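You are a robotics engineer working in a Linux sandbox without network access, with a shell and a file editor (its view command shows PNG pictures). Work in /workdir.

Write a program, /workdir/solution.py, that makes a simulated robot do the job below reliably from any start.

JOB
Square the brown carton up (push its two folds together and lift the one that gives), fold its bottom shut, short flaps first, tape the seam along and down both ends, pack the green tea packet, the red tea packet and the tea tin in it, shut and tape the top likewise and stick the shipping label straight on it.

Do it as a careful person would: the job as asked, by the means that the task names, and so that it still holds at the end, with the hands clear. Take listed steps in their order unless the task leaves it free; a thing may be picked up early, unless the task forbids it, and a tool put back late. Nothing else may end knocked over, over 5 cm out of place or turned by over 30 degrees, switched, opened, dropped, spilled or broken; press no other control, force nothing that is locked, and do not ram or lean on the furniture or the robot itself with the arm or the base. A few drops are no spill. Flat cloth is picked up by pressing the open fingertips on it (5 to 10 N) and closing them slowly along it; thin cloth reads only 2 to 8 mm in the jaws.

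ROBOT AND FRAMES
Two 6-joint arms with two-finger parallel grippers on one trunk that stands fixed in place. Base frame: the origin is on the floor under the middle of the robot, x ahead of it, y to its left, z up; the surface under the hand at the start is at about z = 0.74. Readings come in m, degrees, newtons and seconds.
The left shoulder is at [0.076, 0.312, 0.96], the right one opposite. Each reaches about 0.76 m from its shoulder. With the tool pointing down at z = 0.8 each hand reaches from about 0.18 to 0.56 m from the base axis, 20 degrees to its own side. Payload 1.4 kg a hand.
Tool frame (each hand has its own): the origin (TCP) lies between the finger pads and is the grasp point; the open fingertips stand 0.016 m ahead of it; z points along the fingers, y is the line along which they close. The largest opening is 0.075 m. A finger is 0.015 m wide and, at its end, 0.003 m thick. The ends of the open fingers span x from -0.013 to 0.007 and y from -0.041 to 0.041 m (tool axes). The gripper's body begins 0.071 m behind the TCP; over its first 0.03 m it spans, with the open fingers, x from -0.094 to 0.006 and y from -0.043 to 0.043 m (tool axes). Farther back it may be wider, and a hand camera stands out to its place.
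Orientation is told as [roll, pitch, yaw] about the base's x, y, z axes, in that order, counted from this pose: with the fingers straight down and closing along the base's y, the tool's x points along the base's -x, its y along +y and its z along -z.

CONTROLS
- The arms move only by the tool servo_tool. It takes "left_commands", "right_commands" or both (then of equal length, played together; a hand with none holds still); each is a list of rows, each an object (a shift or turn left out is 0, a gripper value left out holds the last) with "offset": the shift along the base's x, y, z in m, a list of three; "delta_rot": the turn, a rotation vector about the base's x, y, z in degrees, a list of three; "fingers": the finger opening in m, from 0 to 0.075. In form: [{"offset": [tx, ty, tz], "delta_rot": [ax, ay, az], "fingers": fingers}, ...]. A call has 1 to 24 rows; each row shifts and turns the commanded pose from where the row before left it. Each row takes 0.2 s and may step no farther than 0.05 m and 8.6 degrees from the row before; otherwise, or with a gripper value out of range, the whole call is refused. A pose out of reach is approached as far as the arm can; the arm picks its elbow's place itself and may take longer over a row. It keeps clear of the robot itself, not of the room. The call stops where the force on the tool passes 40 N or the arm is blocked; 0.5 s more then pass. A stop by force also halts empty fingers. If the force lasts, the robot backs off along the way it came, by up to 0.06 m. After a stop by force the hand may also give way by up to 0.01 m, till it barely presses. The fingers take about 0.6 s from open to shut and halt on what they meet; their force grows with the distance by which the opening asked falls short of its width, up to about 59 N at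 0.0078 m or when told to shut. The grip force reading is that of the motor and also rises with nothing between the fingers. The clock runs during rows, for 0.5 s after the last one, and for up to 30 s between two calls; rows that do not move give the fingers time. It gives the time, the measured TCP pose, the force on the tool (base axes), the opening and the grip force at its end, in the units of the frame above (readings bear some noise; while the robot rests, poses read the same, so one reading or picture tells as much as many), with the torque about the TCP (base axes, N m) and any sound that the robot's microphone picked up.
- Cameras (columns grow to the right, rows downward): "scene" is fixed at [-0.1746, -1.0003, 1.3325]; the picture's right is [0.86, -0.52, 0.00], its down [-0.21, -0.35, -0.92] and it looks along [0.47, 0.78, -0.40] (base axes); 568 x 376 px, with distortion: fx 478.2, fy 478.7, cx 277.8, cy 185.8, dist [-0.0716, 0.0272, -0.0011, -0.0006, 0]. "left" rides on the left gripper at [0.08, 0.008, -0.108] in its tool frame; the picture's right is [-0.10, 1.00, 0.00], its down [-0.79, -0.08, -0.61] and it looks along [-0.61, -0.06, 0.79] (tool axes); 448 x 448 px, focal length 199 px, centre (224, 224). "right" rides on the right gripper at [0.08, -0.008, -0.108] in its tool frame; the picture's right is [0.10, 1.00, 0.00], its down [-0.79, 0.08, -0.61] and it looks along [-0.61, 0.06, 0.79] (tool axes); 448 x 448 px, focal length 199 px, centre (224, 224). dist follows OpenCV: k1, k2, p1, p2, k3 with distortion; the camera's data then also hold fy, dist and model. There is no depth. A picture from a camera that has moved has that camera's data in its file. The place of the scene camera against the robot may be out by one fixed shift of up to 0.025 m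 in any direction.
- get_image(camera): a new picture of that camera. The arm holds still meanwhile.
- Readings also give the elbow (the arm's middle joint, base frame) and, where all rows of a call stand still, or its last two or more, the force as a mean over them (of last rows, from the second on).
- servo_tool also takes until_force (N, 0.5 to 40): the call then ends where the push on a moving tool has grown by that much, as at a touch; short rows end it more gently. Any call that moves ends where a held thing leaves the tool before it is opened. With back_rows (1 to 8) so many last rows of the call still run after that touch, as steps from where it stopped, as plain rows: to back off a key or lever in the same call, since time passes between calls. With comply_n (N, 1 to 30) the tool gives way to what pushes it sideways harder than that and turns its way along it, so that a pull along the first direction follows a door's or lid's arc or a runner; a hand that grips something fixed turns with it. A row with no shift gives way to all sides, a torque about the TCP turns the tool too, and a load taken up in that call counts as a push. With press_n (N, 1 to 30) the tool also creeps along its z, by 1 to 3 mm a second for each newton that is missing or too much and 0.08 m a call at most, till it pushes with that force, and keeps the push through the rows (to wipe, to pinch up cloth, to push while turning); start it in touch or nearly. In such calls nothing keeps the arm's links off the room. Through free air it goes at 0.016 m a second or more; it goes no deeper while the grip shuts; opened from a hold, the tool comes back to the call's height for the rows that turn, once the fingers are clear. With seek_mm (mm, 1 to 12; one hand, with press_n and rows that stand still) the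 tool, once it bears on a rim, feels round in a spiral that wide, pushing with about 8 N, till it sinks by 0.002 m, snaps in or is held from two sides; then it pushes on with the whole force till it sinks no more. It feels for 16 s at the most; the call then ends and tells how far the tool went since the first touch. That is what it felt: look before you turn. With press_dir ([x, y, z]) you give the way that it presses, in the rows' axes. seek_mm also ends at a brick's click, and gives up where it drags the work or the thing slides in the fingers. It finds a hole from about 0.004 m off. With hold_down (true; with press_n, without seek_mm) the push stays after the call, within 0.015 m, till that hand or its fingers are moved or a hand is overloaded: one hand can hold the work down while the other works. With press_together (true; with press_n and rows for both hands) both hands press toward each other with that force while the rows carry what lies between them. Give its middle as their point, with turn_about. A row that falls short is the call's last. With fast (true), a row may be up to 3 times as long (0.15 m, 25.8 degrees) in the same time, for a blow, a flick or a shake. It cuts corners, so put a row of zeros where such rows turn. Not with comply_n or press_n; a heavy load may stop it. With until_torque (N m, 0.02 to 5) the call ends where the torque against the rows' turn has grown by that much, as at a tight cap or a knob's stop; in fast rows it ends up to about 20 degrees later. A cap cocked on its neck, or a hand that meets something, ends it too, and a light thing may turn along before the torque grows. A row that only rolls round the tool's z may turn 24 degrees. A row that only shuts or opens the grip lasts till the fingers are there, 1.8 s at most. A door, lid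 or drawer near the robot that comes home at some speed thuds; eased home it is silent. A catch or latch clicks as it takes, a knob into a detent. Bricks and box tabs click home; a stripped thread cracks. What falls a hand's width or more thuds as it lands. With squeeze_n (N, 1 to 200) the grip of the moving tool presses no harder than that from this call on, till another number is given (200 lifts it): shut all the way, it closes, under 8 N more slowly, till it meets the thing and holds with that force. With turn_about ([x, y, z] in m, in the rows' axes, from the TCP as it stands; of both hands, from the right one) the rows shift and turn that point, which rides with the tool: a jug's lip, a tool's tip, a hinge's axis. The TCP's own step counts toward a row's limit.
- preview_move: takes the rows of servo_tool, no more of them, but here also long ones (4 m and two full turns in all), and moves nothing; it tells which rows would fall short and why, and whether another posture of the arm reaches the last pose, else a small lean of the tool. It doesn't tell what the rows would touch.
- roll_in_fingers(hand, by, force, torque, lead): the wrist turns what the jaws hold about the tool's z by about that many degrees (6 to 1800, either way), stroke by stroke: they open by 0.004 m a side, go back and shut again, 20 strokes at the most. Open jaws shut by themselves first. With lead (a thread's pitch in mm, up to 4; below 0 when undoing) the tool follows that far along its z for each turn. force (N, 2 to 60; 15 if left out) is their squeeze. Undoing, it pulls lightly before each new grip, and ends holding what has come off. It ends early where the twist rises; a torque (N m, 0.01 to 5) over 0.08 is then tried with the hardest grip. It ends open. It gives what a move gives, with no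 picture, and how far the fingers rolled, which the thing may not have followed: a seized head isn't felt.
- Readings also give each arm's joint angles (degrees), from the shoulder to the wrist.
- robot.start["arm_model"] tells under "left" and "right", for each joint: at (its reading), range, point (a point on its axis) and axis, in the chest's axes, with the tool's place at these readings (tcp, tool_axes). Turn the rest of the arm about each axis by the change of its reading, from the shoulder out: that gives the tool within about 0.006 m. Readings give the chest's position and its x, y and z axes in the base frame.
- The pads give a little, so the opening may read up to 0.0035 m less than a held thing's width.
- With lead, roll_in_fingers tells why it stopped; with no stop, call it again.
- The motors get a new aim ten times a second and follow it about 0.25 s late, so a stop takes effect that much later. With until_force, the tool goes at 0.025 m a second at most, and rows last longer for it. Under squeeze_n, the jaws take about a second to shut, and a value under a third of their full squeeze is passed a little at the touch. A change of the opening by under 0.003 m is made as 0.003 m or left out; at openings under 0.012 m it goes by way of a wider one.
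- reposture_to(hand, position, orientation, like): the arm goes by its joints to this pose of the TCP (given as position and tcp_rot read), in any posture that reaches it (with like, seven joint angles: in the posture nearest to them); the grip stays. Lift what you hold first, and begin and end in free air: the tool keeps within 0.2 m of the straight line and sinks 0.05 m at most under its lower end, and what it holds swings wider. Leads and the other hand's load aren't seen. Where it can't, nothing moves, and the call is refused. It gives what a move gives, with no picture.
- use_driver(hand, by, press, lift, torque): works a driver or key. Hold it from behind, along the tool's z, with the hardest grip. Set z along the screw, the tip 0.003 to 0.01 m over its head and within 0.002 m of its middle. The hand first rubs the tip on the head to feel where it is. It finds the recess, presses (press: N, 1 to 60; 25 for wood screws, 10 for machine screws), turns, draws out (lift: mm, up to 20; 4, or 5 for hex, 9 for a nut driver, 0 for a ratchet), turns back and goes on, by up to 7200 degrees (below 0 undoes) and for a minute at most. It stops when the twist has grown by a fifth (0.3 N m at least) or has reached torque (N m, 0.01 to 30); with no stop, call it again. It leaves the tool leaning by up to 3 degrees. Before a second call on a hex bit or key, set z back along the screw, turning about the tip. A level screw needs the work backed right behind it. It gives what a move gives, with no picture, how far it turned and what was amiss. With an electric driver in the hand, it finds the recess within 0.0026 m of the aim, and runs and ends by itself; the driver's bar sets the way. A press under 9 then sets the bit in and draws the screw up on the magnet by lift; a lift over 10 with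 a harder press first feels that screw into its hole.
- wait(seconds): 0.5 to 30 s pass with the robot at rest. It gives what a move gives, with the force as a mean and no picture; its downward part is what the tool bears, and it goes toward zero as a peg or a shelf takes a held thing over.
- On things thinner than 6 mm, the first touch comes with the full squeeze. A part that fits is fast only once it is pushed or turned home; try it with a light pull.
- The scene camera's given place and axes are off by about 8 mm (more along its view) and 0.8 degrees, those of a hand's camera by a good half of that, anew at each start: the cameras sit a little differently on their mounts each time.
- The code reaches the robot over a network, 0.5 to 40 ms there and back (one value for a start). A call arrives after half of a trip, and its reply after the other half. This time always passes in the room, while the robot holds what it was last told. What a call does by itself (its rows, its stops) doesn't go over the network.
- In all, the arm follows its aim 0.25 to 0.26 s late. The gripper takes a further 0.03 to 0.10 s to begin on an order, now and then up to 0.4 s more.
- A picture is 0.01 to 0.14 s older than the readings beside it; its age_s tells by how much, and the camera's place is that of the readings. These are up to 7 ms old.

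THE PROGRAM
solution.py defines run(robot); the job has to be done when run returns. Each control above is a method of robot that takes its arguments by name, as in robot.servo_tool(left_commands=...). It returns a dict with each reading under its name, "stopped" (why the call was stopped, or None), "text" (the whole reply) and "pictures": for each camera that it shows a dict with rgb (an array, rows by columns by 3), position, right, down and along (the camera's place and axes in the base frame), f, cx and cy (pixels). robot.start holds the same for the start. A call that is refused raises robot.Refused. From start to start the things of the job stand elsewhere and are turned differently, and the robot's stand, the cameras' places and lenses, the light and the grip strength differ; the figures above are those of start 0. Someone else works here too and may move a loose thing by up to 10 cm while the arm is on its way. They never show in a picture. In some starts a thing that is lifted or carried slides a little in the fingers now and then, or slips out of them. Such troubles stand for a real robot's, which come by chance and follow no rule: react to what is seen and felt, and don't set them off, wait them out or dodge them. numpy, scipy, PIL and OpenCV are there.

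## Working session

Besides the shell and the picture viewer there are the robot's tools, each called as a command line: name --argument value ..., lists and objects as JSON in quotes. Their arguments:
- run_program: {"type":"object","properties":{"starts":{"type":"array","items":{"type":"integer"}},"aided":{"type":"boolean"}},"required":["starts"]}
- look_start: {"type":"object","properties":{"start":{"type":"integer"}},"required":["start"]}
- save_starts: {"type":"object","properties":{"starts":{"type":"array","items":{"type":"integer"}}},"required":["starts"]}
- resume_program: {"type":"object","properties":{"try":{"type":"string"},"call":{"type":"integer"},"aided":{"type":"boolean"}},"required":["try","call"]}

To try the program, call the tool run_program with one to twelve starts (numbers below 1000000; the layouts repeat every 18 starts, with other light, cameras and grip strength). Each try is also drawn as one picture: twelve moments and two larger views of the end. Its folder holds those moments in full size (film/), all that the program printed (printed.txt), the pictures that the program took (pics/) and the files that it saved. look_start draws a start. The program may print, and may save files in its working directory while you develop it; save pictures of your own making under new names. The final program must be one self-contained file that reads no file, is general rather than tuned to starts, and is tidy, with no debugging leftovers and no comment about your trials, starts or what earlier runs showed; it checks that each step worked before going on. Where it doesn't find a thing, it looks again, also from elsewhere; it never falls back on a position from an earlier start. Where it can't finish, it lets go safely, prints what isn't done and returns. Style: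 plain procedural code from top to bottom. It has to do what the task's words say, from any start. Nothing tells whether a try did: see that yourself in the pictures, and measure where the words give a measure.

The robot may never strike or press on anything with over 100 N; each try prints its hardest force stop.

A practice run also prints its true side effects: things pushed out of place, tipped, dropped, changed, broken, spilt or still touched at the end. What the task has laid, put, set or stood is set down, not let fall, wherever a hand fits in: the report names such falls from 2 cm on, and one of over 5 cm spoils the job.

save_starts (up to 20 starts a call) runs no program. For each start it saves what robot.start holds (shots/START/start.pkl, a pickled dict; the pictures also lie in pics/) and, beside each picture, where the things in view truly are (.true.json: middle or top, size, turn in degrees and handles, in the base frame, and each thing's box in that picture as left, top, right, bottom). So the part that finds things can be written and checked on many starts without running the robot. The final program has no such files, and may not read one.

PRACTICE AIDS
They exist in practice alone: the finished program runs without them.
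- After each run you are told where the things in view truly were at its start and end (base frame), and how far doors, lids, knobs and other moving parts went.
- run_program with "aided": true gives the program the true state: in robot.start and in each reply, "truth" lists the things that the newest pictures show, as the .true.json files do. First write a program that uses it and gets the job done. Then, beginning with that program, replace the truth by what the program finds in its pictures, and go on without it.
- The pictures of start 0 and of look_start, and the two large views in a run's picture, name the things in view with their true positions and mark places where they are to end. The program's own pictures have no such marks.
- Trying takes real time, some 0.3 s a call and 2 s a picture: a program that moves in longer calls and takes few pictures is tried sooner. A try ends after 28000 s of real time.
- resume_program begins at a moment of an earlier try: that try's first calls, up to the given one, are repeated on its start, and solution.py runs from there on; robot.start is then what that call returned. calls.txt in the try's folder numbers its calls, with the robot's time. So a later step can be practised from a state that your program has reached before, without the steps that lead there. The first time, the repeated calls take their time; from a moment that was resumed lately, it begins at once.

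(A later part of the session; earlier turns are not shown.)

```bash
cd /workdir; cat src/6_square.py src/7_fold.py src/9_run.py
```

```text
# ---------------------------------------------------------------- squaring the carton up

ANY_WAY = [15 * X, 15 * Y, 30 * Z]  # the leeway of a hand that works with its shut fingertips


def carton_axes():
    along = swing(X, Y, S.things["carton"][YAW])
    return S.things["carton"][:3].copy(), along, np.cross(along, Z)


def placed(point, yaw, roll=None):
    """The carton's state when it stands at another place."""
    state = S.things["carton"].copy()
    state[[0, 1, ROLL, YAW]] = point[0], point[1], state[ROLL] if roll is None else roll, yaw
    return resting("carton", state)


def lying(walls, slide=0):
    """The state of the carton on its side at another angle of the walls, its lowest wall slid along."""
    state, along = S.things["carton"].copy(), carton_axes()[1]
    state[:3] += WIDTH / 2 * (swing(-along, Z, walls) - swing(-along, Z, state[WALLS])) + slide * along
    state[WALLS] = walls
    return resting("carton", state)


def drag_flat(goal):
    """Slides the flat carton under the fingertips of both hands to a place, square to the robot."""
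    def pressing(state, rise, force):
        along = swing(X, Y, state[YAW])
        return {hand: Aim(np.r_[state[:2], TABLE + 0.012 + rise] + side * 0.08 * along, leaning(along, -side * 20, 12, side * 15), force, 0)
                for hand, side in SIDES.items()} | dict(carton=state)

    def plan():
        start, end = S.things["carton"].copy(), placed(goal, 90)
        return [pressing(start, 0.07, 0 * Z), pressing(start, 0.01, 0 * Z), pressing(start, 0, -5 * Z),
                pressing(end, 0, 2 * unit(end - start)[:3] * [1, 1, 0] - 5 * Z), pressing(end, 0, -4 * Z), pressing(end, 0.06, 0 * Z)]

    _, near, down, slide, rest, away = approach(plan, dict.fromkeys(SIDES, ANY_WAY))
    move(near)
    settle(*SIDES)
    move(down, slide, step=0.01)
    trim(SIDES, 0.8, Z)
    move(rest)
    move(away)


def stopping(walls, push, slide=0, lift=0):
    """The left fingertips stop the carton at its left fold. Also gives its right fold and the push there."""
    state, along = lying(walls, slide), carton_axes()[1]
    half = WIDTH / 2 * swing(-along, Z, walls) - LENGTH / 2 * along
    foot = (state[:3] - half + 0.003 * along) * [1, 1, 0] + (TABLE + 0.002 + lift) * Z
    force = push * unit(half) if lift else 0.7 * push * (unit(half) @ along) * along - 5 * Z
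    left = Aim(foot, leaning(along, np.interp(walls, [82, 87], [-26, -42]), 8, 20), force, 0)
    return dict(left=left, carton=state), state[:3] + half + lift / 2 * Z, -push * unit(half)


def push_at(walls):
    return np.interp(walls, [10, 15, 22, 30, 45, 60, 82], [24, 19, 15, 13, 11, 9, 7])


def squeezing(walls, push, drop):
    """The shut right fingertips reach below the right fold and push it toward the left one."""
    (moment, fold, force), along = stopping(walls, push), carton_axes()[1]
    lean, drop = walls / 3, drop + 0.0001 * walls
    tip = fold - drop * Z + (drop * np.tan(np.radians(lean - 8)) - 0.003 - CARD * walls / 90) * along
    return dict(moment, right=Aim(tip, leaning(along, lean, 8, -15), force, 0))


def cradling(walls, push, slide=0, lift=0):
    """The right fold lies in the open right jaws: one finger is beside it, the other on the upper wall."""
    (moment, fold, force), along = stopping(walls, push, slide, lift), carton_axes()[1]
    axes = leaning(along, 18, 10, -8)
    drop = 0.07 * axes[2, 1] - CARD
    tip = fold - drop * Z + (drop * np.tan(np.radians(min(18, 90 - walls))) - CARD) * along
    return dict(moment, right=Aim(tip + 0.035 * axes[:, 1], axes, force, 0.07))


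def beside_folds(moment):
    """The moments in which the hands come down beside the two folds."""
    left, right, along = moment["left"], moment["right"], carton_axes()[1]
    return [dict(left=Aim(left.point + 0.005 * along + rise * Z, left.axes, down * Z, 0),
                 right=right._replace(point=right.point - 0.012 * along - rise * right.axes[:, 2] + 0.004 * Z * (right.opening > 0)))
            for rise, down in ((0.07, 0), (0.014, 0), (0, -6))]


def come_down(plan, leeway):
    """Sets the hands beside the folds. The carton will slide up to the left one, so it is noted there."""
    _, near, down, *_ = approach(plan, leeway)
    move(near)
    settle(*SIDES)
    move(down, step=0.005)
    trim(["right"])
    along = carton_axes()[1]
    S.things["carton"][:3] += along * (0.005 + (where("left")[0] - down["left"].point) @ along)
    return plan()[3:]


def break_open():
    """Pushes the two folds together and lifts the right one, so that the carton stays a little open."""
    walls = S.things["carton"][WALLS] if S.things["carton"][WALLS] > 5 else 2
    drop = min(WIDTH * np.sin(np.radians(walls)) + 0.001, 0.015)
    stages = [(2 + push / 7, push) for push in (4, 10, 16, 21, 26, 27)] if walls == 2 else [(walls, 4), (walls, 10)]
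    stages += [(angle, push_at(angle)) for angle in (10, 15, 22, 30, 45, 60, 72, 82) if angle > walls]
    for moment in come_down(lambda: beside_folds(squeezing(walls, 0, drop)) + [squeezing(*stage, drop) for stage in stages],
                            {"left": [6 * X, 12 * Y, 15 * Z], "right": [20 * Y, 30 * Z]}):
        move(moment, step=0.01, stoppable=True)
        reached, along = moment["carton"][WALLS], carton_axes()[1]
        if abs((where("right")[0] - moment["right"].point) @ along) > 0.035:
            break
        trim(["right"], 0.7, along if reached < 25 else swing(-along, Z, reached))
    move(*[dict(right=squeezing(angle, 0, 0.02)["right"], carton=lying(angle)) for angle in (70, 55, 40, 25, 15) if angle < reached],
         dict(right=squeezing(min(reached, 15), -3, drop)["right"], carton=lying(min(reached, 15))), step=0.015)
    move(dict(left=shifted("left", 0.008 * Y + 0.004 * Z), right=shifted("right", -0.025 * Y)))
    withdraw(SIDES, 0.07)


def crease():
    """Raises the walls beyond square and holds them there, so that they spring back to square."""
    def raise_walls(moments, lifted=False):
        for moment in moments:
            move(moment, step=0.012)
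            trim(["right"], 0.7, swing(-along, Z, moment["carton"][WALLS]))
            if lifted:
                trim(["left"], 0.8, along)

    def bearing_down(angle, press):
        moment = cradling(angle, 0)
        return dict(right=moment["right"]._replace(force=along - press * Z), carton=moment["carton"])

    walls = S.things["carton"][WALLS]
    angles = [angle for angle in (22, 30, 45, 60, 72, 82) if angle > walls]
    leeway = {"left": ANY_WAY, "right": [20 * Y]}
    rising = come_down(lambda: beside_folds(cradling(walls, 0)) + [cradling(walls, 3)] + [cradling(angle, push_at(angle)) for angle in angles], leeway)
    along = carton_axes()[1]
    raise_walls(rising)

    # The left hand has to lean out of the wall's way, so the carton slides off the tea's board first.
    slide = min(S.left_end - 0.11 - S.aim["left"].point[1], 0)
    sliding = [cradling(82, 6, share * slide, 0.012) for share in (0, 0, 0.3, 0.6)]
    beyond = [cradling(angle, 6, share * slide, 0.012) for angle, share in ((84, 0.8), (87, 1), (93, 1), (99, 1))]
    raise_walls(sliding, True)
    turn_hands(beyond, leeway)
    raise_walls(beyond, True)

    move(bearing_down(101, 18))
    move(dict(left=shifted("left", 0.01 * along + 0.003 * Z)))
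    withdraw(["left"], 0.05)
    park("left")
    move(*[bearing_down(*stage) for stage in ((112, 15), (124, 13), (135, 13))], step=0.008)
    wait(50)
    S.bias["right"] *= 0.5
    move(*[bearing_down(angle, 3) for angle in (125, 115, 105, 92)], step=0.008)
    move(dict(right=shifted("right", 0.025 * Z - 0.015 * along), carton=lying(90)))
    park("right")
    wait(8)


def look_at_walls():
    look("carton", [lying(angle) for angle in range(2, 125, 8)])


def open_a_little():
    look_at_walls()
    goal = np.array([min(S.spot[0], max(0.42, S.near + 0.045)), S.right_end + 0.023 + (LENGTH + WIDTH) / 2, 0])
    for _ in range(3):
        miss = np.abs(S.things["carton"][[0, 1, YAW]] - [*goal[:2], 90])
        if S.things["carton"][WALLS] > 12 or np.all(miss < [0.025, 0.008, 4]):
            break
        drag_flat(goal)
        look("carton")
    if S.things["carton"][WALLS] < 15:
        break_open()
        look_at_walls()
    if S.things["carton"][WALLS] < 15:
        raise Trouble("the carton stays flat")


def square_up():
    if S.attempt:
        wait(10)
        open_a_little()
    if S.things["carton"][WALLS] < 86:
        crease()
        look_at_walls()
    if abs(S.things["carton"][WALLS] - 90) > 4 + 2 * S.attempt:
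        raise Trouble("the carton is not square")


# ---------------------------------------------------------------- turning and folding the carton

def pinching(state, hold, gap, push, lean, rise=0):
    """The shut fingertips of both hands are at the same point of the two short walls."""
    axes, moment = axes_of(state), dict(carton=state)
    for hand, side in SIDES.items():
        point = state[:3] + axes @ (hold + side * np.array([LENGTH / 2 + CARD + gap, -0.003, 0])) + rise * Z
        moment[hand] = Aim(point, turn(lean * axes[:, 0]) @ pointing(90, state[YAW] - 90 - side * 35, 0), -side * push * axes[:, 0], 0)
    return moment


def carrying(goal, hold, push):
    """The moments of taking the carton to a new state. Held off its middle, it swings a quarter turn."""
    start = S.things["carton"].copy()
    goal = np.r_[goal[:WALLS], start[WALLS:]]
    shares = np.linspace(0, 1, 7)[1:]
    states = [resting("carton", start + share * (goal - start)) for share in shares]
    first, last = (state[:3] + axes_of(state) @ hold for state in (start, goal))
    swings = goal[ROLL] != start[ROLL]
    top = np.r_[last[:2], max(state[2] + (axes_of(state) @ hold)[2] for state in states) + (0.015 if swings else 0.003)]
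    moments = [pinching(start, hold, 0.05, 0, 45, 0.1), pinching(start, hold, 0.018, 0, 35), pinching(start, hold, 0, push, 35)]
    for share, state in zip(shares, states):
        state[:3] = first + share * (top - first) - axes_of(state) @ hold
        moments.append(pinching(state, hold, 0, push, 35 + 35 * swings * share))
    lean = 35 + 35 * swings
    return moments + [pinching(goal, hold, 0, push, lean), pinching(goal, hold, 0.025, 0, lean), pinching(goal, hold, 0.055, 0, 45, 0.08)]


def carry(goal, hold, push):
    _, beside, pinch, *way, down, loose, away = approach(lambda: carrying(goal, hold, push), dict.fromkeys(SIDES, ANY_WAY))
    move(beside)
    settle(*SIDES)
    move(pinch, step=0.008)
    move(*way, step=0.01)
    trim(SIDES, 0.7, axes_of(goal)[:, 0])
    move(down, step=0.006)
    move(loose, step=0.008)
    move(away)


def turn_over(roll, place, yaw):
    """Tumbles the carton away from the robot, quarter by quarter, till it has this roll."""
    for _ in range(5):
        state = S.things["carton"]
        latest = np.ceil(state[ROLL] / 90) * 90
        look("carton", [placed(state, state[YAW], angle) for angle in (latest, latest - 90)])
        state, across = S.things["carton"], carton_axes()[2]
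        if state[ROLL] == roll:
            return bring(place, yaw)
        hold = -0.035 * across if state[ROLL] % 180 else -0.05 * across - 0.011 * Z
        carry(placed(place, yaw, state[ROLL] + 90), hold @ axes_of(state), 5)
    raise Trouble("the carton does not turn over")


def bring(place, yaw):
    """Shifts the standing carton to a place and a turn, unless it is there."""
    for _ in range(4):
        look("carton")
        state = S.things["carton"]
        if np.all(np.abs(state[[0, 1, YAW]] - [*place[:2], yaw]) < [0.018, 0.018, 6]):
            return
        carry(placed(place, yaw), 0.02 * Z @ axes_of(state), 4 if state[ROLL] == 180 else 6)
    raise Trouble("the carton does not go to its place")


def upper_flaps():
    """The near and the far long flap, then the short ones."""
    return BOTTOM if S.things["carton"][ROLL] == 180 else TOP[[1, 0, 2, 3]]


def with_flaps(flaps, angle):
    state = S.things["carton"].copy()
    state[flaps] = angle
    return state


def fold(plan, leeway, bearing=None):
    """Folds flaps by a plan, holds them at the deepest and lets them rise again.

    Gives False, with the hands clear, where a flap did not follow."""
    _, beside, *moments = approach(plan, leeway)
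    deepest = np.argmax([moment["carton"][upper_flaps()].sum() for moment in moments])
    move(beside)
    settle(*SIDES)
    for k, moment in enumerate(moments[:deepest + 1] + [moments[deepest]] * 2):
        move(moment, step=0.012)
        if max(map(lag, SIDES)) > 0.022:
            S.bias = {hand: 0.3 * bias for hand, bias in S.bias.items()}
            move(*moments[min(k, deepest)::-1], beside, step=0.012)
            withdraw(SIDES, 0.05)
            return False
        for hand in SIDES:
            trim([hand], 0.6, bearing if moment[hand].force.any() else None)
    wait(15)
    S.bias = {hand: 0.5 * bias for hand, bias in S.bias.items()}
    move(*moments[deepest + 1:], step=0.012)
    return True


def check_flaps(folded, flaps, expected, least):
    look("carton", [with_flaps(flaps, expected * folded)], flaps)
    if not folded or S.things["carton"][flaps].min() < least:
        raise Trouble("a flap stands up again")


def on_short_flaps(angle, reach, gap=0, push=0):
    """Each hand's shut fingertips are on one of the upper short flaps."""
    centre, along, _ = carton_axes()
    moment = dict(carton=with_flaps(upper_flaps()[2:], angle))
    for hand, side in SIDES.items():
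        out, normal = side * along, swing(side * along, Z, angle)
        point = centre + SHORT_HINGE * Z + LENGTH / 2 * out + reach * swing(Z, -out, angle) + (0.0045 + gap) * normal
        moment[hand] = Aim(point, turn(-20 * along) @ pointing(32, heading(-out), -side * 10), -push * normal, 0)
    return moment


def fold_short_flaps():
    """Folds the short flaps on into the carton, so that they spring back to nearly level."""
    def plan():
        stages = ([(0, 0.075, 0.05), (0, 0.058, 0.015)] + [(angle, 0.056, 0, min(1 + angle / 12, 4.5)) for angle in range(0, 129, 16)]
                  + [(110, 0.05, 0, 2), (90, 0.05), (70, 0.05), (60, 0.05, 0.02), (0, 0.11, 0.02)])
        return [on_short_flaps(*stage) for stage in stages]

    if S.attempt:
        bring(S.spot, 90)
    check_flaps(fold(plan, dict.fromkeys(SIDES, [15 * X, 6 * Y, 30 * Z])), upper_flaps()[2:], 80, 65)


def spanning(rise):
    """Each finger of the open right hand is on a short flap."""
    centre, along, across = carton_axes()
    return Aim(centre + 0.022 * across + (SHORT_HINGE + rise) * Z, leaning(along, 0, 18, 0), -3 * Z * (rise < 0), OPEN)


def on_edge(hand, angle, rise=0, overlap=0.016):
    """The side of the shut fingers bears down on a long flap's edge, so that the carton keeps its stand."""
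    (centre, along, across), side = carton_axes(), SIDES[hand]
    edge = centre + LONG_HINGE * Z + side * (0.078 * along - (WIDTH + CARD) / 2 * across) + FLAP * swing(Z, side * across, angle)
    force = np.interp(angle, [0, 15, 35], [1, 2, 0]) * side * across - np.interp(angle, [25, 66], [9, 5.5]) * Z
    axes = pointing(76 + 4 * side, heading(across) - 40 * side, 0)
    return Aim(edge + rise * Z + axes @ [-0.008, 0, overlap], axes, force * (rise == 0), 0)


def fold_long_flaps():
    """Folds the near long flap while the right hand keeps the short ones down, which would block it; then the far one."""
    def moment(near, far, short, left, right):
        return dict(left=left, right=right, carton=with_flaps(upper_flaps(), [near, far, short, short]))

    def angles(first):
        return np.linspace(first, 91, int(91 - first) // 10 + 2)

    def plan():
        near, far = S.things["carton"][upper_flaps()[:2]]
        above, down = (spanning(0.12), spanning(-0.005)) if far < 15 else (on_edge("right", far, 0.04),) * 2
        shut = on_edge("left", 91, 0, -0.012)
        return ([moment(near, far, 80, on_edge("left", near, 0.04), above),
                 moment(near, far, 80, on_edge("left", near, 0.012), spanning(0.035) if far < 15 else above),
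                 moment(near, far, 90, on_edge("left", near, 0.003), down)]
                + [moment(angle, far, 90, on_edge("left", angle), down) for angle in angles(near)]
                + [moment(91, far, 90, shut, right) for right in (down, above, on_edge("right", far, 0.04), on_edge("right", far, 0.005))]
                + [moment(91, angle, 90, shut, on_edge("right", angle)) for angle in angles(far)]
                + [moment(angle, angle, 88, on_edge("left", angle, rise, -0.012), on_edge("right", angle, rise))
                   for angle, rise in ((70, 0.001), (53, 0.003), (53, 0.05))])

    if S.attempt:
        look("carton", flaps=upper_flaps()[:2])
        bring(S.spot, 90)
    check_flaps(fold(plan, dict.fromkeys(SIDES, [12 * X, 3 * Y]), Z), upper_flaps()[:2], 53, 45)
    S.things["carton"][upper_flaps()[2:]] = 88


# ---------------------------------------------------------------- the job

STEPS = [("find the things", survey),
         ("push the carton's folds together", open_a_little),
         ("square the carton up", square_up),
         ("turn its bottom up", lambda: turn_over(180, S.spot, 90)),
         ("fold the short bottom flaps", fold_short_flaps),
         ("fold the long bottom flaps", fold_long_flaps),
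         ("tape the bottom", seal),
         ("turn the carton upright", lambda: turn_over(360, S.packing_spot, PACKING_YAW)),
         *[(f"pack the {name}", lambda name=name: pack(name)) for name in ITEMS],
         ("fold the short top flaps", fold_short_flaps),
         ("fold the long top flaps", fold_long_flaps),
         ("tape the top", seal),
         ("lay the tape gun as it was", lay_gun_as_it_was),
         ("stick the label on", stick_label),
         ("draw the hands back", lambda: [park(hand) for hand in SIDES])]


def do(name, step):
    """Tries a step up to three times. Tells whether it worked."""
    for S.attempt in range(3):
        try:
            step()
            return True
        except (Trouble, S.robot.Refused) as trouble:
            print(f"Could not {name}: {trouble}.")
            back_off()
    return False


def run(robot):
    begin(robot)
    for k, (name, step) in enumerate(STEPS):
        if not do(name, step):
            for hand, thing in list(S.carried.items()):
                do(f"put the {thing} back", lambda: hand in S.carried and set_down(hand, S.taken_from[thing]))
            do(*STEPS[-1])
            print("Not done:", "; ".join(name for name, _ in STEPS[k:]))
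            return
```

```bash
cd /workdir; cat src/8a_tape.py src/8b_pack.py
```

```text
# ---------------------------------------------------------------- taking and setting down

def gripping(tip, axes):
    """The tool of a hand whose fingertips and axes are these, in the axes of the thing it holds."""
    return FINGERTIP - axes.T @ tip, axes.T


def over(state, rise=0, opening=None, press=0):
    return Aim(state[:3] + rise * Z, axes_of(state), -press * Z, opening)


def hold(hand, name, squeeze, sag=0):
    """Shuts the fingers on a thing, whose axes are the hand's working axes."""
    grip(hand, 0, squeeze_n=squeeze)
    if abs(grip(hand, 0) - GRIPPED[name]) > 0.005:
        grip(hand, GRIPPED[name] + 0.022, squeeze_n=200)
        raise Trouble(f"the fingers missed the {name}")
    point, frame = S.tool[hand]
    rims = outline(SHAPES[name])[0][::5]
    rims[:, 2] -= sag * (rims[:, 0] - rims[:, 0].min())
    S.carried[hand], S.load[hand] = name, np.c_[point + rims @ frame.T, np.full(len(rims), 0.004)]
    S.opening[hand] = GRIPPED[name]
    S.taken_from.setdefault(name, S.things[name].copy())


def let_go(hand, opening):
    del S.taken_from[S.carried[hand]]
    S.things[S.carried[hand]] = np.r_[S.aim[hand].point, 0, 0, heading(S.aim[hand].axes[:, 0])]
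    forget_load(hand)
    grip(hand, opening, squeeze_n=200)


def take(hand, name, tool, leeway, squeeze, yaw=0, goals=()):
    """Grips a thing from above, so that it can be set down at the goals.

    With a yaw it takes a thing that looks the same when turned by that much."""
    def plan():
        state, opening = S.things[name] + yaw * np.eye(6)[YAW], min(GRIPPED[name] + 0.035, 0.07)
        return ([{hand: over(state, rise, opening)} for rise in (0.1, 0.04, 0)]
                + [{hand: over(goal, rise)} for goal in goals for rise in (0.07, 0)])

    _, near, down, *_ = approach(plan, {hand: leeway}, name, {hand: tool})
    move(near)
    settle(hand)
    creep(hand, down[hand])
    hold(hand, name, squeeze)


def set_down(hand, state):
    """Sets what a hand carries down in this state, and lifts the open hand off it."""
    name = S.carried[hand]
    board = "gun board" if name == "tape gun" else "tea board"
    _, near, down = approach(lambda: [{hand: over(state, rise)} for rise in (0.09, 0.03, 0)], {hand: []}, board, within=0.01)
    move(near, step=0.012)
    settle(hand)
    creep(hand, down[hand]._replace(force=-2.5 * Z), 0.016)
    let_go(hand, min(GRIPPED[name] + 0.035, 0.068))
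    move({hand: shifted(hand, 0.09 * Z)})


# ---------------------------------------------------------------- taping

HANDLE = np.array([-0.185, 0.036, -0.0205])
TO_SHIFT = gripping(HANDLE, pointing(25, 0, 0))
TO_TAPE = gripping(HANDLE, pointing(22, 0, 180))
TAPING_YAW = 122


def gun_change(angle, pull):
    """The change of the tape gun's state when it is turned about its middle and pulled toward the arm."""
    state = S.things["tape gun"]
    middle = axes_of(state) @ [-0.12, 0.048, 0]
    return np.r_[middle - turn(angle * Z) @ middle + pull * unit((FEET["right"] - state[:3] - middle) * [1, 1, 0]), 0, 0, angle]


def shift_gun(change):
    take("right", "tape gun", TO_SHIFT, [8 * Y], 200, goals=[S.things["tape gun"] + change])
    start = S.things["tape gun"].copy()
    move(*[dict(right=over(start + share * change, 0.012)) for share in (0, 0.25, 0.5, 0.75, 1)], step=0.008)
    move(dict(right=over(start + change, press=2)), step=0.005)
    S.gun_shift += start + change - S.taken_from["tape gun"]
    let_go("right", 0.056)
    move(dict(right=shifted("right", 0.07 * Z)))


def fetch_gun():
    """Takes the tape gun. Where the wrist can't turn far enough for that, it shifts the gun first."""
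    def cost(angle, pull):
        moments = [dict(right=over(S.things["tape gun"] + gun_change(angle, pull), rise, 0.056)) for rise in (0, 0.1)]
        return adapt(moments, {"right": []}, {"right": TO_TAPE}, ["tape gun"])[0] + angle / 20 + 30 * pull

    for _ in range(3):
        look("tape gun", within=0.008)
        best = min(((angle, pull) for angle in range(0, 75, 5) for pull in (0, 0.03, 0.06, 0.09)), key=lambda choice: cost(*choice))
        if cost(0, 0) < cost(*best) + 6:
            take("right", "tape gun", TO_TAPE, [2 * Y], 200)
            move(dict(right=shifted("right", 0.1 * Z)), step=0.012)
            return
        shift_gun(gun_change(*best))
    raise Trouble("the tape gun can't be taken")


def lay_gun_as_it_was():
    if np.abs(S.gun_shift).max() > 0.01:
        shift_gun(-S.gun_shift)
        look("tape gun")


def rolling(place, height, tilt, push=0, press=0):
    """The gun's roller is in the seam's plane, so far along and above the carton's middle."""
    centre, along, across = carton_axes()
    axes = np.array([swing(-along, -Z, tilt), swing(Z, -along, tilt), -across]).T
    return Aim(centre + place * along + height * Z, axes, push * along - press * Z)


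def straddling(rise, press=0):
    """Each finger of the open left hand holds a long flap down."""
    centre, along, _ = carton_axes()
    return Aim(centre + 0.065 * along + (0.054 + rise) * Z, pointing(45, heading(-along), 0), -press * Z, OPEN)


def pinning(rise, press=0):
    """The shut left fingertips hold the carton down beside the tape's way."""
    centre, along, across = carton_axes()
    return Aim(centre + 0.06 * along + 0.056 * across + (0.054 + rise) * Z, pointing(52, heading(along) + 131, -70), -press * Z, 0)


# The roller's way: place, height, the gun's tilt, the push along the carton and the push down.
UP_THE_END = [(-0.12, 0, 85, 2), (-0.12, 0, 85, 5), (-0.12, 0.02, 85, 5.5), (-0.12, 0.04, 85, 4.5)]
FIRST_HALF = [(-0.12, 0.054, 82, 2), (-0.118, 0.064, 85), (-0.105, 0.064, 82, 0, 3)] + [(place, 0.064, 75, 0, 7) for place in (-0.08, -0.05, -0.02)]
SECOND_HALF = [(0.01, 0.064, 65, 0, 7), (0.04, 0.064, 55, 0, 7), (0.07, 0.064, 45, 0, 7), (0.095, 0.064, 40, 0, 7),
               (0.106, 0.064, 37, 0, 3), (0.117, 0.06, 35)]
OVER_THE_EDGE = (0.122, 0.045, 35)
DOWN_THE_END = [(0.118, 0.042, 35, -2.5), (0.118, 0.033, 34, -4.5), (0.118, 0.02, 32, -4.5), (0.118, 0.01, 31, -4.5)]
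CUTTING = [(0.118, 0.003, tilt, -4) for tilt in (31, 39, 47, 54, 59)]
AWAY = [(0.18, 0.025, 55), (0.19, 0.06, 55), (0.19, 0.11, 55)]


def roll_tape(way, bearing):
    for stage in way:
        move(dict(right=rolling(*stage)), step=0.007)
        trim(["right"], 0.7, bearing)


def note_end_wall():
    """Notes the carton where the roller feels its end, if it has slid."""
    along = carton_axes()[1]
    slid = (where("right")[0] - S.aim["right"].point) @ along
    S.things["carton"][:3] += along * (slid - np.clip(slid, -0.006, 0.006))


def roll_over_edge():
    """Leads the roller on till it sinks beyond the carton's far edge."""
    for _ in range(8):
        move(dict(right=rolling(*OVER_THE_EDGE)), step=0.007)
        if where("right")[0][2] < S.aim["right"].point[2] + 0.006:
            return
        S.things["carton"][:3] += 0.006 * carton_axes()[1]
    raise Trouble("the roller does not find the carton's far end")


def tape_seam():
    """Holds the long flaps down and runs the tape up one end, along the seam and down the other end."""
    def first_plan():
        shut = with_flaps(upper_flaps(), 90)
        return ([dict(right=rolling(-0.2, 0.12, 60), left=straddling(0.1))]
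                + [dict(right=rolling(*stage), left=straddling(0), carton=shut) for stage in (UP_THE_END[0], FIRST_HALF[-1])])

    approach(first_plan, {"right": [], "left": [5 * X, 12 * Y, 8 * Z]})
    along = carton_axes()[1]
    move(dict(left=straddling(0.05)))
    settle("left")
    for rise, press in ((0.02, 4), (0, 8), (0, 11 if S.things["carton"][ROLL] == 180 else 15)):
        move(dict(left=straddling(rise, press)), step=0.01)
        trim(["left"], 0.7, Z)
    S.things["carton"][upper_flaps()] = 90

    move(dict(right=rolling(-0.2, 0.05, 80)), dict(right=rolling(-0.15, 0, 85)), step=0.015)
    settle("right")
    S.heard = ""
    roll_tape(UP_THE_END, along)
    note_end_wall()
    roll_tape(FIRST_HALF[:1], along)
    roll_tape(FIRST_HALF[1:], Z)
    if "rip" not in S.heard:
        raise Trouble("the tape did not take")

    move(dict(left=straddling(0.02)), dict(left=shifted("left", 0.02 * along + 0.06 * Z, opening=0)), step=0.012)
    turn_hands([dict(left=pinning(0.05))] + [dict(left=pinning(0), right=rolling(*stage)) for stage in (SECOND_HALF + DOWN_THE_END + CUTTING)[::2]],
               {"left": ANY_WAY, "right": []})
    travel(dict(left=pinning(0.05)))
    move(dict(left=pinning(0.02)))
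    settle("left")
    move(dict(left=pinning(0, 12)), step=0.01)
    roll_tape(SECOND_HALF, Z)
    roll_over_edge()
    S.heard = ""
    roll_tape(DOWN_THE_END, along)
    for stage in CUTTING:
        if "snap" not in S.heard:
            roll_tape([stage], along)
    move(dict(right=shifted("right", 0.02 * along)), *[dict(right=rolling(*stage)) for stage in AWAY[:-1]], step=0.008)
    if "snap" not in S.heard:
        raise Trouble("the tape was not cut")
    move(dict(left=pinning(0.03)), step=0.012)
    withdraw(["left"], 0.06)
    park("left")
    move(dict(right=rolling(*AWAY[-1])))


def taped_share(points, aside):
    """The share of the points in sight that differ in colour from the card beside them."""
    taped = np.zeros(0)
    for view in S.views:
        depth = cv2.cvtColor(cv2.blur(view.rgb.astype(np.float32), (3, 3)), cv2.COLOR_RGB2HSV)[..., 1]
        for shift in (aside, -aside):
            sight = in_sight(view, points, all_solids()) & in_sight(view, points + shift, all_solids())
            contrast = np.abs(pixel(depth, project(view, points)) - pixel(depth, project(view, points + shift)))
            taped = np.r_[taped, contrast[sight] > 0.08]
    return (taped.sum() + 2) / (len(taped) + 2)


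def check_seam():
    """Looks whether the flaps stay shut and the tape lies on the seam and down both ends."""
    centre, along, across = carton_axes()
    for hand in ("right", "left"):
        face(hand, centre + SIDES[hand] * 0.07 * along + 0.04 * Z, 0.3, slant=SIDES[hand] * along + Z)
    look("carton", flaps=upper_flaps()[:2])
    if S.things["carton"][upper_flaps()[:2]].min() < 75:
        raise Trouble("the tape does not hold the flaps")
    S.things["carton"][upper_flaps()] = 90
    centre, along, across = carton_axes()
    steps = np.linspace(-1, 1, 9)[:, None]
    stretches = [centre + 0.09 * steps * along + 0.055 * Z] + [centre + side * 0.11 * along + (0.03 + 0.01 * steps) * Z for side in (-1, 1)]
    if min(taped_share(points, 0.05 * across) for points in stretches) < 0.5:
        raise Trouble("a stretch of the seam or an end is bare")


def seal():
    if S.attempt:
        look("carton", flaps=upper_flaps()[:2])
    if not S.taped:
        if "right" not in S.carried:
            bring([S.spot[0], min(S.spot[1], -0.16)], TAPING_YAW)
            fetch_gun()
        tape_seam()
        S.taped = True
    if "tape gun" in S.taken_from:
        if "right" not in S.carried:
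            fetch_gun()
        set_down("right", S.taken_from["tape gun"])
    S.taped = False
    check_seam()


# ---------------------------------------------------------------- packing

PACKING_YAW = 100


def in_carton(name):
    centre, along, across = carton_axes()
    offset = S.things[name][:3] - centre
    return abs(offset @ along) < LENGTH / 2 and abs(offset @ across) < WIDTH / 2


def is_free(name, state, margin, others):
    """Whether a thing in this state would keep a margin from the others."""
    points = outline(solids_of(name, state))[0]
    return clearance(np.c_[points, np.zeros(len(points))], [s for other in others if other != name for s in solids_of(other)]).min() > margin


def packing_tool(name):
    """The slanted grip with which the hand and its camera fit between the carton's ends."""
    return gripping(np.array([0 if name == "tea tin" else 0.02, 0, 0.016]), pointing(33, 0, 0))


def best_turn(hand, name, state, tool):
    """The cost of taking a thing in this state, and by which of its turns that look alike."""
    return min((adapt([{hand: over(state + yaw * np.eye(6)[YAW], rise, 0.07)} for rise in (0, 0.1)], {hand: []}, {hand: tool}, [name])[0], yaw)
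               for yaw in range(0, 360, 20 if name == "tea tin" else 180))


def set_within_reach(name):
    """The left hand sets a thing down beside the carton, where the right one can take it."""
    tool = gripping(np.array([0, 0, 0.016]), pointing(28, 0, 0))
    spots = [np.r_[x, S.left_end - y, TABLE, 0, 0, yaw] for x in np.arange(S.near + 0.05, S.far - 0.08, 0.03)
             for y in (0.045, 0.06, 0.08) for yaw in ((0,) if name == "tea tin" else (-25, 0))]
    spots = [spot for spot in spots if is_free(name, spot, 0.007, S.things)]
    if not spots:
        raise Trouble(f"there is no room for the {name}")
    spot = min(spots, key=lambda spot: best_turn("left", name, spot, tool)[0] + best_turn("right", name, spot, packing_tool(name))[0])
    spot[YAW] += best_turn("left", name, spot, tool)[1]
    if "left" not in S.carried:
        take("left", name, tool, [12 * Y], 15, best_turn("left", name, S.things[name], tool)[1], [spot])
        move(dict(left=shifted("left", 0.07 * Z)), step=0.012)
    set_down("left", spot)
    park("left")


def slot(name, end, side):
    """The state of a thing in one end of the carton and so far to one side. It leans off that side."""
    centre, along, across = carton_axes()
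    place = centre + end * (0.072 if name == "tea tin" else 0.052) * along + side * across
    return np.r_[place - (SHORT_HINGE - CARD / 2 - 0.08 * abs(side)) * Z, -190 * end * side, 0, heading(end * along)]


def pack(name):
    def plan(end, side):
        above, inside, down = (over(slot(name, end, side), rise) for rise in (0.205, 0.11, 0))
        return [dict(right=aim) for aim in (above._replace(axes=turn(-10 * Y) @ above.axes), inside, down._replace(force=-2 * Z))]

    if "right" not in S.carried:
        if not S.carried:
            bring(S.packing_spot, PACKING_YAW)
            look(name, within=0.008)
            if in_carton(name):
                return
        if S.carried or best_turn("right", name, S.things[name], packing_tool(name))[0] > 12:
            set_within_reach(name)
        take("right", name, packing_tool(name), [], 15, best_turn("right", name, S.things[name], packing_tool(name))[1])
        move(dict(right=shifted("right", 0.08 * Z)), step=0.012)
    slots = [(end, side) for end in (-1, 1) for side in ((-0.044, -0.037, 0.037, 0.044) if name == "tea tin" else (-0.025, 0.025))
             if is_free(name, slot(name, end, side), 0.004, ITEMS)]
    if not slots:
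        raise Trouble(f"there is no room for the {name}")
    end, side = min(slots, key=lambda choice: adapt(plan(*choice), {"right": []})[0])
    above, inside, down = approach(lambda: plan(end, side), {"right": []})
    move(above)
    settle("right")
    creep("right", inside["right"])
    creep("right", down["right"])
    let_go("right", GRIPPED[name] + 0.009)
    move(inside, above, step=0.015)
    look(name)
    if not in_carton(name):
        raise Trouble(f"the {name} is not in the carton")


# ---------------------------------------------------------------- labelling

def peeling(back, rise, opening=None):
    """The label is so far back from and above its place on the feeder."""
    state = S.things["feeder"]
    return dict(left=Aim(state[:3] + axes_of(state) @ [-back, 0, 0.073 + rise], axes_of(state), 0 * Z, opening))


def label_place(flip):
    centre, along, across = carton_axes()
    return np.r_[centre + 0.03 * across + (LONG_HINGE + CARD) * Z, 0, 0, heading(along) + flip]


def laying(flip, ahead, rise, opening=None):
    """The label's held end is so far ahead of and above its place on the carton."""
    aim = over(label_place(flip), rise, opening)
    return dict(left=aim._replace(point=aim.point + ahead * aim.axes[:, 0]))


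def dabbing(flip, x, y, rise, press=0):
    state = label_place(flip)
    return dict(right=Aim(state[:3] + axes_of(state) @ [x, y, rise], pointing(30, S.things["carton"][YAW] - 73, 0), -press * Z, 0))


def fetch_label():
    def plan():
        return [peeling(0.06, 0.03, 0.03), peeling(0.04, 0, 0.03), peeling(0, 0, 0.03), peeling(0.08, 0.04, 0), peeling(0.11, 0.12)]

    look("feeder", within=0.008)
    choices = [(flip, gripping(np.array([-0.043, 0, 0]), pointing(66, 0, roll))) for roll in (90, -90) for flip in (0, 180)]
    (_, tools), S.flip = min(((adapt(plan() + [laying(flip, 0.018, 0.11), laying(flip, 0, 0.015)], {"left": [4 * X]}, {"left": tool}), flip)
                              for flip, tool in choices), key=lambda pair: pair[0][0])
    _, before, at, *away = approach(plan, {"left": []}, "feeder", tools)
    move(before)
    settle("left")
    creep("left", at["left"])
    S.things["label"] = state_of(*at["left"][:2])
    hold("left", "label", 200, 0.7)
    move(away[0], step=0.004)
    move(away[1], step=0.01)


def label_on_feeder():
    label = solids_of("feeder")[1]
    view = glance("left", label.centre, 0.25)
    points = label.centre + 0.5 * rim(label.half, False)[:, :3] @ label.axes.T
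    return pixel(colour_map(view, "white"), project(view, points)).mean() > 0.4


def stick_label():
    """Lays the label's free end down, presses it while the left hand lets go, and dabs the rest on."""
    def plan():
        return [laying(S.flip, 0.018, 0.11) | dabbing(S.flip, 0.1, 0, 0.1), laying(S.flip, 0, 0.015) | dabbing(S.flip, 0.02, 0, 0)]

    if not S.carried and (not S.attempt or label_on_feeder()):
        S.things.pop("label", None)
        fetch_label()
    if "left" in S.carried:
        approach(plan, {"left": [], "right": ANY_WAY})
        move(laying(S.flip, 0.018, 0.085), step=0.01)
        settle("left")
        move(*[laying(S.flip, *stage) for stage in ((0.018, 0.065), (0.015, 0.05), (0.008, 0.035), (0.003, 0.022), (0, 0.014))], step=0.005)
        move(dabbing(S.flip, 0.025, 0, 0.025))
        settle("right")
        move(dabbing(S.flip, 0.02, 0, 0, 8), step=0.006)
        let_go("left", 0.012)
        S.things["label"] = label_place(S.flip)
        move(laying(S.flip, -0.048, 0.024), step=0.004)
        move(laying(S.flip, -0.1, 0.08), step=0.01)
        park("left")
        move(dabbing(S.flip, 0.02, 0, 0.015), step=0.008)
        for x, y in ((0.043, 0.024), (0.043, -0.024), (0, -0.024), (0, 0.024), (-0.043, 0.024), (-0.043, -0.024)):
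            move(dabbing(S.flip, x, y, 0.012))
            move(dabbing(S.flip, x, y, 0, 6), dabbing(S.flip, x, y, 0, 6), dabbing(S.flip, x, y, 0.012), step=0.006)
        move(dabbing(S.flip, 0, 0, 0.1))
    if "label" not in S.things:
        raise Trouble("the label was not found")
    look("label")
    miss = S.things["label"] - label_place(S.flip)
    if np.linalg.norm(miss[:3]) > 0.025 or abs(wrap(miss[YAW], 180)) > 6:
        raise Trouble("the label is not straight on the carton")
```

```bash
cd /workdir; cat dev/nt.sh dev/lg.sh; ls runs/062_start34 | grep -v look_ | head -30; sh dev/nt.sh 062_start34 'step 2' 40 1
```

```text
#!/bin/sh
# nt.sh run pattern [n] [keep flaps]: notes from the first match on
awk "/$2/{f=1} f" /workdir/runs/$1/notes.txt | grep -v "HEARD rip$" | sed 's/ p-\?0 / /g; s/  */ /g; s/^\(\[[0-9]*\) [0-9]*s\]/\1]/; s/ cpu[0-9]*//; s/look carton/L/; s/ h\[.*//' | if [ -z "$4" ]; then sed 's/\[[-0-9nan ]*|[-0-9nan ]*\]//g'; else cat; fi | cut -c1-160 | head -${3:-20}
#!/bin/sh
# lg.sh run pattern [n] [keep flaps]: log lines from the first match of pattern on
grep -v " pic \|/wait\|settle\|follow" /workdir/runs/$1/log.txt | awk "/$2/{f=1} f" | sed 's/ p-\?0 / /g; s/^\(\[[0-9]*\) [0-9]*s\] [a-z_/]*\/\([a-z_]*\)\/move /\1] \2 /; s/^\(\[[0-9]*\) [0-9]*s\]/\1]/; s/  */ /g; s/\[ /[/g; s/ g0 / /g; s/(the readings.*//; s/; the commanded.*//' | if [ -z "$4" ]; then sed 's/\[[-0-9nan ]*|[-0-9nan ]*\]//g'; else cat; fi | cut -c1-170 | head -${3:-20}
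calls.txt
film
film.png
log.txt
notes.txt
pics
printed.txt
solution.py
state_149.9_97_2.pkl
state_255.6_137_3.pkl
state_285.3_164_4.pkl
state_93.9_44_1.pkl
[97] === step 2 square the carton up
[103] L 0.5 slr 0.52 (417 -166 775) r90 y90.2 w25.2 [0 0 0 0|0 0 0 0] TRUE (428 -166 776) r90 y89.9 w25.3 [0 0 0 0|nan nan 0 0]
[136] L 0.6 sr 0.60 (418 -183 818) r90 y87.7 w93.1 [0 0 0 0|0 0 0 0] TRUE (431 -181 818) r90 y87.6 w93.1 [0 0 nan 0|nan 0 nan 0]
[137] === step 3 turn its bottom up
[140] L 0.6 sr 0.60 (418 -183 818) r90 y87.7 w93.1 [0 0 0 0|0 0 0 0] TRUE (431 -181 818) r90 y87.6 w93.1 [0 0 nan 0|nan 0 nan 0]
[146] L 0.6 slr 0.61 (420 -182 818) r90 y87.8 w93.2 [0 0 0 0|0 0 0 0] TRUE (431 -181 818) r90 y87.6 w93.1 [nan 0 -0 0|nan 0 -0 0]
[159] L 0.6 slr 0.32 (416 -101 865) r180 y90.5 w88.9 [0 0 0 0|0 0 0 0] TRUE (401 -97 866) r180 y106.1 w71.0 [0 0 -0 0|nan nan -0 0]
[163] L 0.7 slr 0.35 (415 -96 865) r180 y92.2 w85.6 [0 0 0 0|0 0 0 0] TRUE (401 -97 866) r180 y106.1 w71.0 [0 0 -0 0|nan nan -0 0]
[164] === step 4 fold the short bottom flaps
[170] L 0.6 slr 0.46 (388 -90 865) r180 y106.0 w81.1 [0 0 0 0|0 0 0 0] TRUE (401 -97 866) r180 y106.1 w71.0 [0 0 -0 0|0 0 -0 0]
[176] L 0.5 slr 0.44 (392 -94 865) r180 y106.4 w77.2 [0 0 0 0|0 0 0 0] TRUE (401 -97 866) r180 y106.1 w71.0 [0 0 -0 0|0 0 -0 0]
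[197] L inf slr 0.26 (436 -20 865) r180 y111.6 w77.8 [0 0 36 0|0 0 0 0] TRUE (387 -75 866) r180 y153.9 w35.5 [-25 -0 1 1|1 -1 -0 -0]
[200] L inf slrr 0.26 (353 -27 865) r180 y154.1 w77.9 [0 0 53 58|0 0 0 0] TRUE (387 -75 866) r180 y153.9 w35.5 [-25 -0 1 1|1 -1 -0 -0]
[203] L inf slrrl 0.21 (355 -31 865) r180 y153.1 w76.3 [0 0 55 -2|0 0 0 0] TRUE (387 -75 866) r180 y153.9 w35.5 [-25 -0 1 1|1 -1 -0 -0]
[203] PRINT Could not fold the short bottom flaps: the carton was not found.
[207] L inf slr 0.28 (349 -29 865) r180 y154.3 w79.1 [0 0 0 0|0 0 0 0] TRUE (387 -75 866) r180 y153.9 w35.5 [-25 -0 1 1|1 -1 -0 -0]
[210] L inf slrr 0.27 (349 -28 865) r180 y154.4 w79.1 [0 0 0 0|0 0 0 0] TRUE (387 -75 866) r180 y153.9 w35.5 [-25 -0 1 1|1 -1 -0 -0]
[213] L inf slrrl 0.23 (397 -119 865) r180 y150.2 w76.6 [0 0 0 0|0 0 0 0] TRUE (387 -75 866) r180 y153.9 w35.5 [-25 -0 1 1|1 -1 -0 -0]
[213] PRINT Could not fold the short bottom flaps: the carton was not found.
[217] L inf slr 0.15 (374 -58 865) r180 y130.3 w77.0 [0 0 0 0|0 0 0 0] TRUE (387 -75 866) r180 y153.9 w35.5 [-25 -0 1 1|1 -1 -0 -0]
[220] L inf slrr 0.24 (433 -25 865) r180 y112.6 w77.4 [0 0 0 0|0 0 0 0] TRUE (387 -75 866) r180 y153.9 w35.5 [-25 -0 1 1|1 -1 -0 -0]
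[223] L inf slrrl 0.16 (358 -65 865) r180 y133.6 w77.8 [0 0 0 0|0 0 0 0] TRUE (387 -75 866) r180 y153.9 w35.5 [-25 -0 1 1|1 nan -0 -0]
[223] PRINT Could not fold the short bottom flaps: the carton was not found.
[223] FAILED
[224] end (387 -75 866) r180 y153.9 w35.5 [-25 -0 1 1|1 nan -0 -0]
```

```bash
cd /workdir; sh dev/lg.sh 062_start34 '146' 16; ls runs/062_start34/film; ls runs/062_start34/pics | sed -n '20,60p' | tr '\n' ' '
```

```text
[96] ## look carton 0.5 slr 0.56 (416 -167 775) r90 y90.4 w25.2  TRUE (428 -166 776) r90 y89.9 w25.3  cpu3
[97] (428 -166 776) r90 y89.9 w25.3 
[97] ## === step 2 square the carton up
[103] ## look carton 0.5 slr 0.52 (417 -166 775) r90 y90.2 w25.2  TRUE (428 -166 776) r90 y89.9 w25.3  cpu1
[104] come_down l e=[0 2 -1]/1 F=[0 1 2] r e=[-2 3 1]/1 F=[-1 0 1] g70 (428 -166 776) r90 y89.9 w25.3 
[108] come_down l e=[-8 7 -3]/2 F=[-3 5 14] r e=[-2 -2 1]/1 F=[-2 0 1] g70 (428 -166 776) r90 y89.9 w25.3 
[109] raise_walls l e=[-8 -1 -1]/2 F=[0 0 5] r e=[-1 2 -1]/1 F=[3 -7 1] g70 (430 -154 774) r90 y89.8 w24.1 
[110] raise_walls l e=[-8 -2 0]/2 F=[1 6 3] r e=[-1 7 2]/1 F=[1 -12 4] g70 (430 -149 781) r90 y90.2 w30.0 
[111] raise_walls l e=[-8 -1 -1]/2 F=[0 6 4] r e=[0 4 0]/1 F=[-1 -12 7] g71 (431 -138 796) r90 y90.2 w44.4 
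[112] raise_walls l e=[-8 0 -1]/2 F=[0 4 4] r e=[0 5 1]/1 F=[2 -8 11] g71 (431 -122 809) r90 y90.1 w60.8 
[113] raise_walls l e=[-8 0 -1]/2 F=[0 4 3] r e=[1 5 0]/1 F=[-1 -8 10] g72 (431 -107 816) r90 y90.1 w73.1 
[114] raise_walls l e=[-8 0 -1]/2 F=[-5 2 2] r e=[2 4 0]/1 F=[-5 -5 7] g72 (432 -95 819) r91 y90.3 w83.2 
[115] raise_walls l e=[-4 -5 4]/2 F=[0 3 -4] r e=[1 -1 -4]/1 F=[-1 -3 2] g70 (432 -99 818) r90 y89.5 w83.2 
[116] raise_walls l e=[-1 -7 5]/1 F=[-4 6 0] r e=[1 -2 -4]/1 F=[-2 -3 2] g70 (433 -101 818) r90 y89.2 w84.0 
[117] raise_walls l e=[3 -7 2]/1 F=[-5 9 3] r e=[0 2 -4]/0 F=[4 -2 5] g70 (434 -124 818) r90 y88.0 w85.3 
[118] raise_walls l e=[3 -9 1]/1 F=[-4 8 3] r e=[-2 1 -4]/1 F=[3 -2 4] g70 (433 -150 818) r90 y87.1 w86.2 
00_0s.png
01_25s.png
02_52s.png
03_77s.png
04_101s.png
05_119s.png
06_154s.png
07_211s.png
08_257s.png
09_283s.png
10_339s.png
11_366s.png
021_right.png 025_right.json 025_right.png 029_right.json 029_right.png 034_left.json 034_left.png 038_left.json 038_left.png 043_left.json 043_left.png 047_left.json 047_left.png 051_left.json 051_left.png 054_scene.json 054_scene.png 058_scene.json 058_scene.png 059_right.json 059_right.png 064_scene.json 064_scene.png 065_left.json 065_left.png 066_right.json 066_right.png 076_scene.json 076_scene.png 077_left.json 077_left.png 078_right.json 078_right.png 082_scene.json 082_scene.png 083_left.json 083_left.png 084_right.json 084_right.png 111_scene.json 111_scene.png 
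```

```bash
cd /workdir; cat dev/mont.py; for s in 20 18 31 21 32 28 25; do echo == $s; sh dev/nt.sh 062_start$s 'step 3' 8 | grep -v "step" | head -6; done
```

```text
import sys,cv2,glob,numpy as np,os
# mont.py run pattern [cols] [scale] [x0 y0 x1 y1] ; pattern may be comma list of indexes
run=sorted(glob.glob(f'/workdir/runs/{sys.argv[1]}*'))[-1]
fs=[]
for pat in sys.argv[2].split(','):
    fs+=sorted(glob.glob(f'{run}/{pat}' if '/' in pat or pat.endswith('g') else f'{run}/pics/{pat}*.png'))
cols=int(sys.argv[3]) if len(sys.argv)>3 else 3
sc=float(sys.argv[4]) if len(sys.argv)>4 else 1
ims=[]
for f in fs:
    im=cv2.imread(f)
    if len(sys.argv)>5:
        x0,y0,x1,y1=map(int,sys.argv[5:9]); im=im[y0:y1,x0:x1]
    im=cv2.resize(im,None,fx=sc,fy=sc,interpolation=cv2.INTER_CUBIC if sc>1 else cv2.INTER_AREA)
    cv2.putText(im,os.path.basename(f)[:-4],(3,14),0,0.5,(0,255,255),1)
    ims.append(im)
H=max(i.shape[0] for i in ims);W=max(i.shape[1] for i in ims)
rows=(len(ims)+cols-1)//cols
M=np.zeros((rows*H,cols*W,3),np.uint8)
for k,i in enumerate(ims): M[k//cols*H:k//cols*H+i.shape[0],k%cols*W:k%cols*W+i.shape[1]]=i
cv2.imwrite('/workdir/pics/a.png',M); print(len(ims),M.shape)
== 20
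[140] L 0.7 sr 0.52 (430 -188 818) r90 y92.5 w93.1  TRUE (428 -186 818) r90 y93.3 w93.0 
[146] L 0.5 slr 0.50 (430 -187 818) r90 y92.6 w93.6  TRUE (428 -186 818) r90 y93.4 w93.0 
[159] L 0.6 slr 0.35 (434 -107 818) r90 y93.0 w92.4  TRUE (431 -81 816) r90 y95.1 w74.7 
[165] L inf slr 0.27 (433 -90 818) r90 y94.3 w88.4  TRUE (431 -81 816) r90 y95.1 w74.7 
[168] L inf slrr 0.29 (435 -101 818) r90 y95.4 w90.6  TRUE (431 -81 816) r90 y95.1 w74.7 
[171] L inf slrrl 0.28 (436 -103 818) r90 y94.1 w90.9  TRUE (431 -81 816) r90 y95.1 w74.7 
== 18
[157] L 0.7 sr 0.50 (430 -177 818) r90 y92.1 w93.4  TRUE (438 -179 818) r90 y91.9 w93.1 
[163] L 0.5 slr 0.52 (430 -178 818) r90 y92.1 w93.0  TRUE (438 -179 818) r90 y91.9 w93.1 
[176] L inf slr 0.28 (440 -112 818) r90 y92.6 w89.6  TRUE (449 -104 817) r90 y91.7 w77.1 
[179] L 0.5 slrr 0.31 (440 -113 818) r90 y91.9 w89.7  TRUE (449 -104 817) r90 y91.7 w77.1 
[185] L inf slr 0.27 (439 -105 818) r90 y92.8 w87.6  TRUE (449 -104 817) r90 y91.7 w77.1 
[188] L inf slrr 0.26 (439 -109 818) r90 y93.2 w88.2  TRUE (449 -104 817) r90 y91.7 w77.1 
== 31
[140] L 0.6 sr 0.54 (390 -280 818) r90 y84.8 w93.0  TRUE (387 -281 818) r90 y85.1 w92.9 
[146] L 0.6 slr 0.56 (389 -280 818) r90 y84.8 w92.7  TRUE (387 -281 818) r90 y85.2 w92.9 
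[159] L 0.5 slr 0.53 (381 -193 865) r180 y92.4 w87.0  TRUE (376 -192 866) r180 y93.1 w86.1 
[163] L 0.5 slr 0.52 (381 -192 865) r180 y92.6 w86.4  TRUE (376 -192 866) r180 y93.1 w86.1 
[170] L 0.4 slr 0.53 (381 -193 865) r180 y92.5 w86.4  TRUE (376 -192 866) r180 y93.1 w86.1 
[191] L 0.7 slr 0.51 (381 -194 865) r180 y92.5 w87.6  TRUE (377 -195 866) r180 y93.0 w87.4 
== 21
[149] L 0.6 sr 0.53 (426 -275 818) r90 y89.9 w96.0  TRUE (431 -277 818) r90 y89.1 w93.1 
[155] L 0.6 slr 0.60 (427 -272 818) r90 y90.0 w93.2  TRUE (431 -277 818) r90 y89.2 w93.1 
[166] L 0.6 slr 0.49 (413 -188 865) r180 y92.3 w87.9  TRUE (416 -192 866) r180 y91.4 w87.5 
[170] L 0.6 slr 0.53 (413 -188 865) r180 y92.1 w87.6  TRUE (416 -192 866) r180 y91.4 w87.5 
[177] L 0.5 slr 0.56 (413 -188 865) r180 y91.8 w87.6  TRUE (417 -192 866) r180 y91.4 w87.5 
[198] L 0.7 slr 0.59 (414 -188 865) r180 y92.0 w87.6  TRUE (417 -193 866) r180 y91.3 w87.5 
== 32
[140] L 0.6 sr 0.56 (436 -246 818) r90 y88.8 w92.5  TRUE (434 -249 818) r90 y88.1 w93.0 
[146] L 0.6 slr 0.50 (436 -245 818) r90 y88.6 w93.3  TRUE (434 -249 818) r90 y88.1 w93.0 
[159] L 0.5 slr 0.52 (439 -160 865) r180 y91.6 w88.6  TRUE (439 -162 866) r180 y90.8 w88.1 
[163] L 0.5 slr 0.46 (439 -160 865) r180 y91.4 w88.1  TRUE (439 -162 866) r180 y90.8 w88.1 
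[170] L 0.5 slr 0.55 (439 -160 865) r180 y91.5 w88.0  TRUE (439 -162 866) r180 y90.8 w88.1 
[191] L 0.8 slr 0.55 (438 -163 865) r180 y91.9 w88.1  TRUE (438 -165 866) r180 y91.2 w87.8 
== 28
[140] L 0.5 sr 0.48 (417 -254 818) r90 y88.1 w91.4  TRUE (433 -251 818) r90 y89.3 w93.1 
[146] L 0.5 slr 0.48 (417 -256 818) r90 y88.0 w92.9  TRUE (433 -250 818) r90 y89.3 w93.1 
[159] L 0.6 slr 0.33 (413 -172 865) r180 y96.7 w87.5  TRUE (423 -164 866) r180 y98.2 w82.0 
[163] L 0.5 slr 0.37 (412 -169 865) r180 y96.9 w84.9  TRUE (423 -164 866) r180 y98.2 w82.0 
[169] L 0.5 slr 0.43 (410 -169 865) r180 y97.0 w83.4  TRUE (423 -164 866) r180 y98.2 w82.0 
[182] L 0.6 slr 0.46 (411 -172 865) r180 y93.2 w85.2  TRUE (424 -166 866) r180 y94.2 w85.6 
== 25
[140] L 0.7 sr 0.47 (381 -228 818) r90 y86.5 w93.0  TRUE (381 -225 818) r90 y86.4 w93.0 
[146] L 0.6 slr 0.50 (381 -228 818) r90 y86.4 w92.8  TRUE (381 -225 818) r90 y86.4 w93.0 
[157] L 0.5 slr 0.43 (476 -140 865) r180 y91.2 w85.8  TRUE (476 -137 866) r180 y92.5 w83.7 
[161] L 0.4 slr 0.48 (477 -140 865) r180 y92.5 w84.0  TRUE (476 -137 866) r180 y92.5 w83.7 
[167] L 0.5 slr 0.50 (476 -140 865) r180 y92.3 w84.1  TRUE (476 -137 866) r180 y92.5 w83.7 
[180] L 0.6 slr 0.49 (372 -143 865) r180 y91.1 w85.4  TRUE (371 -140 866) r180 y91.5 w85.1 
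```

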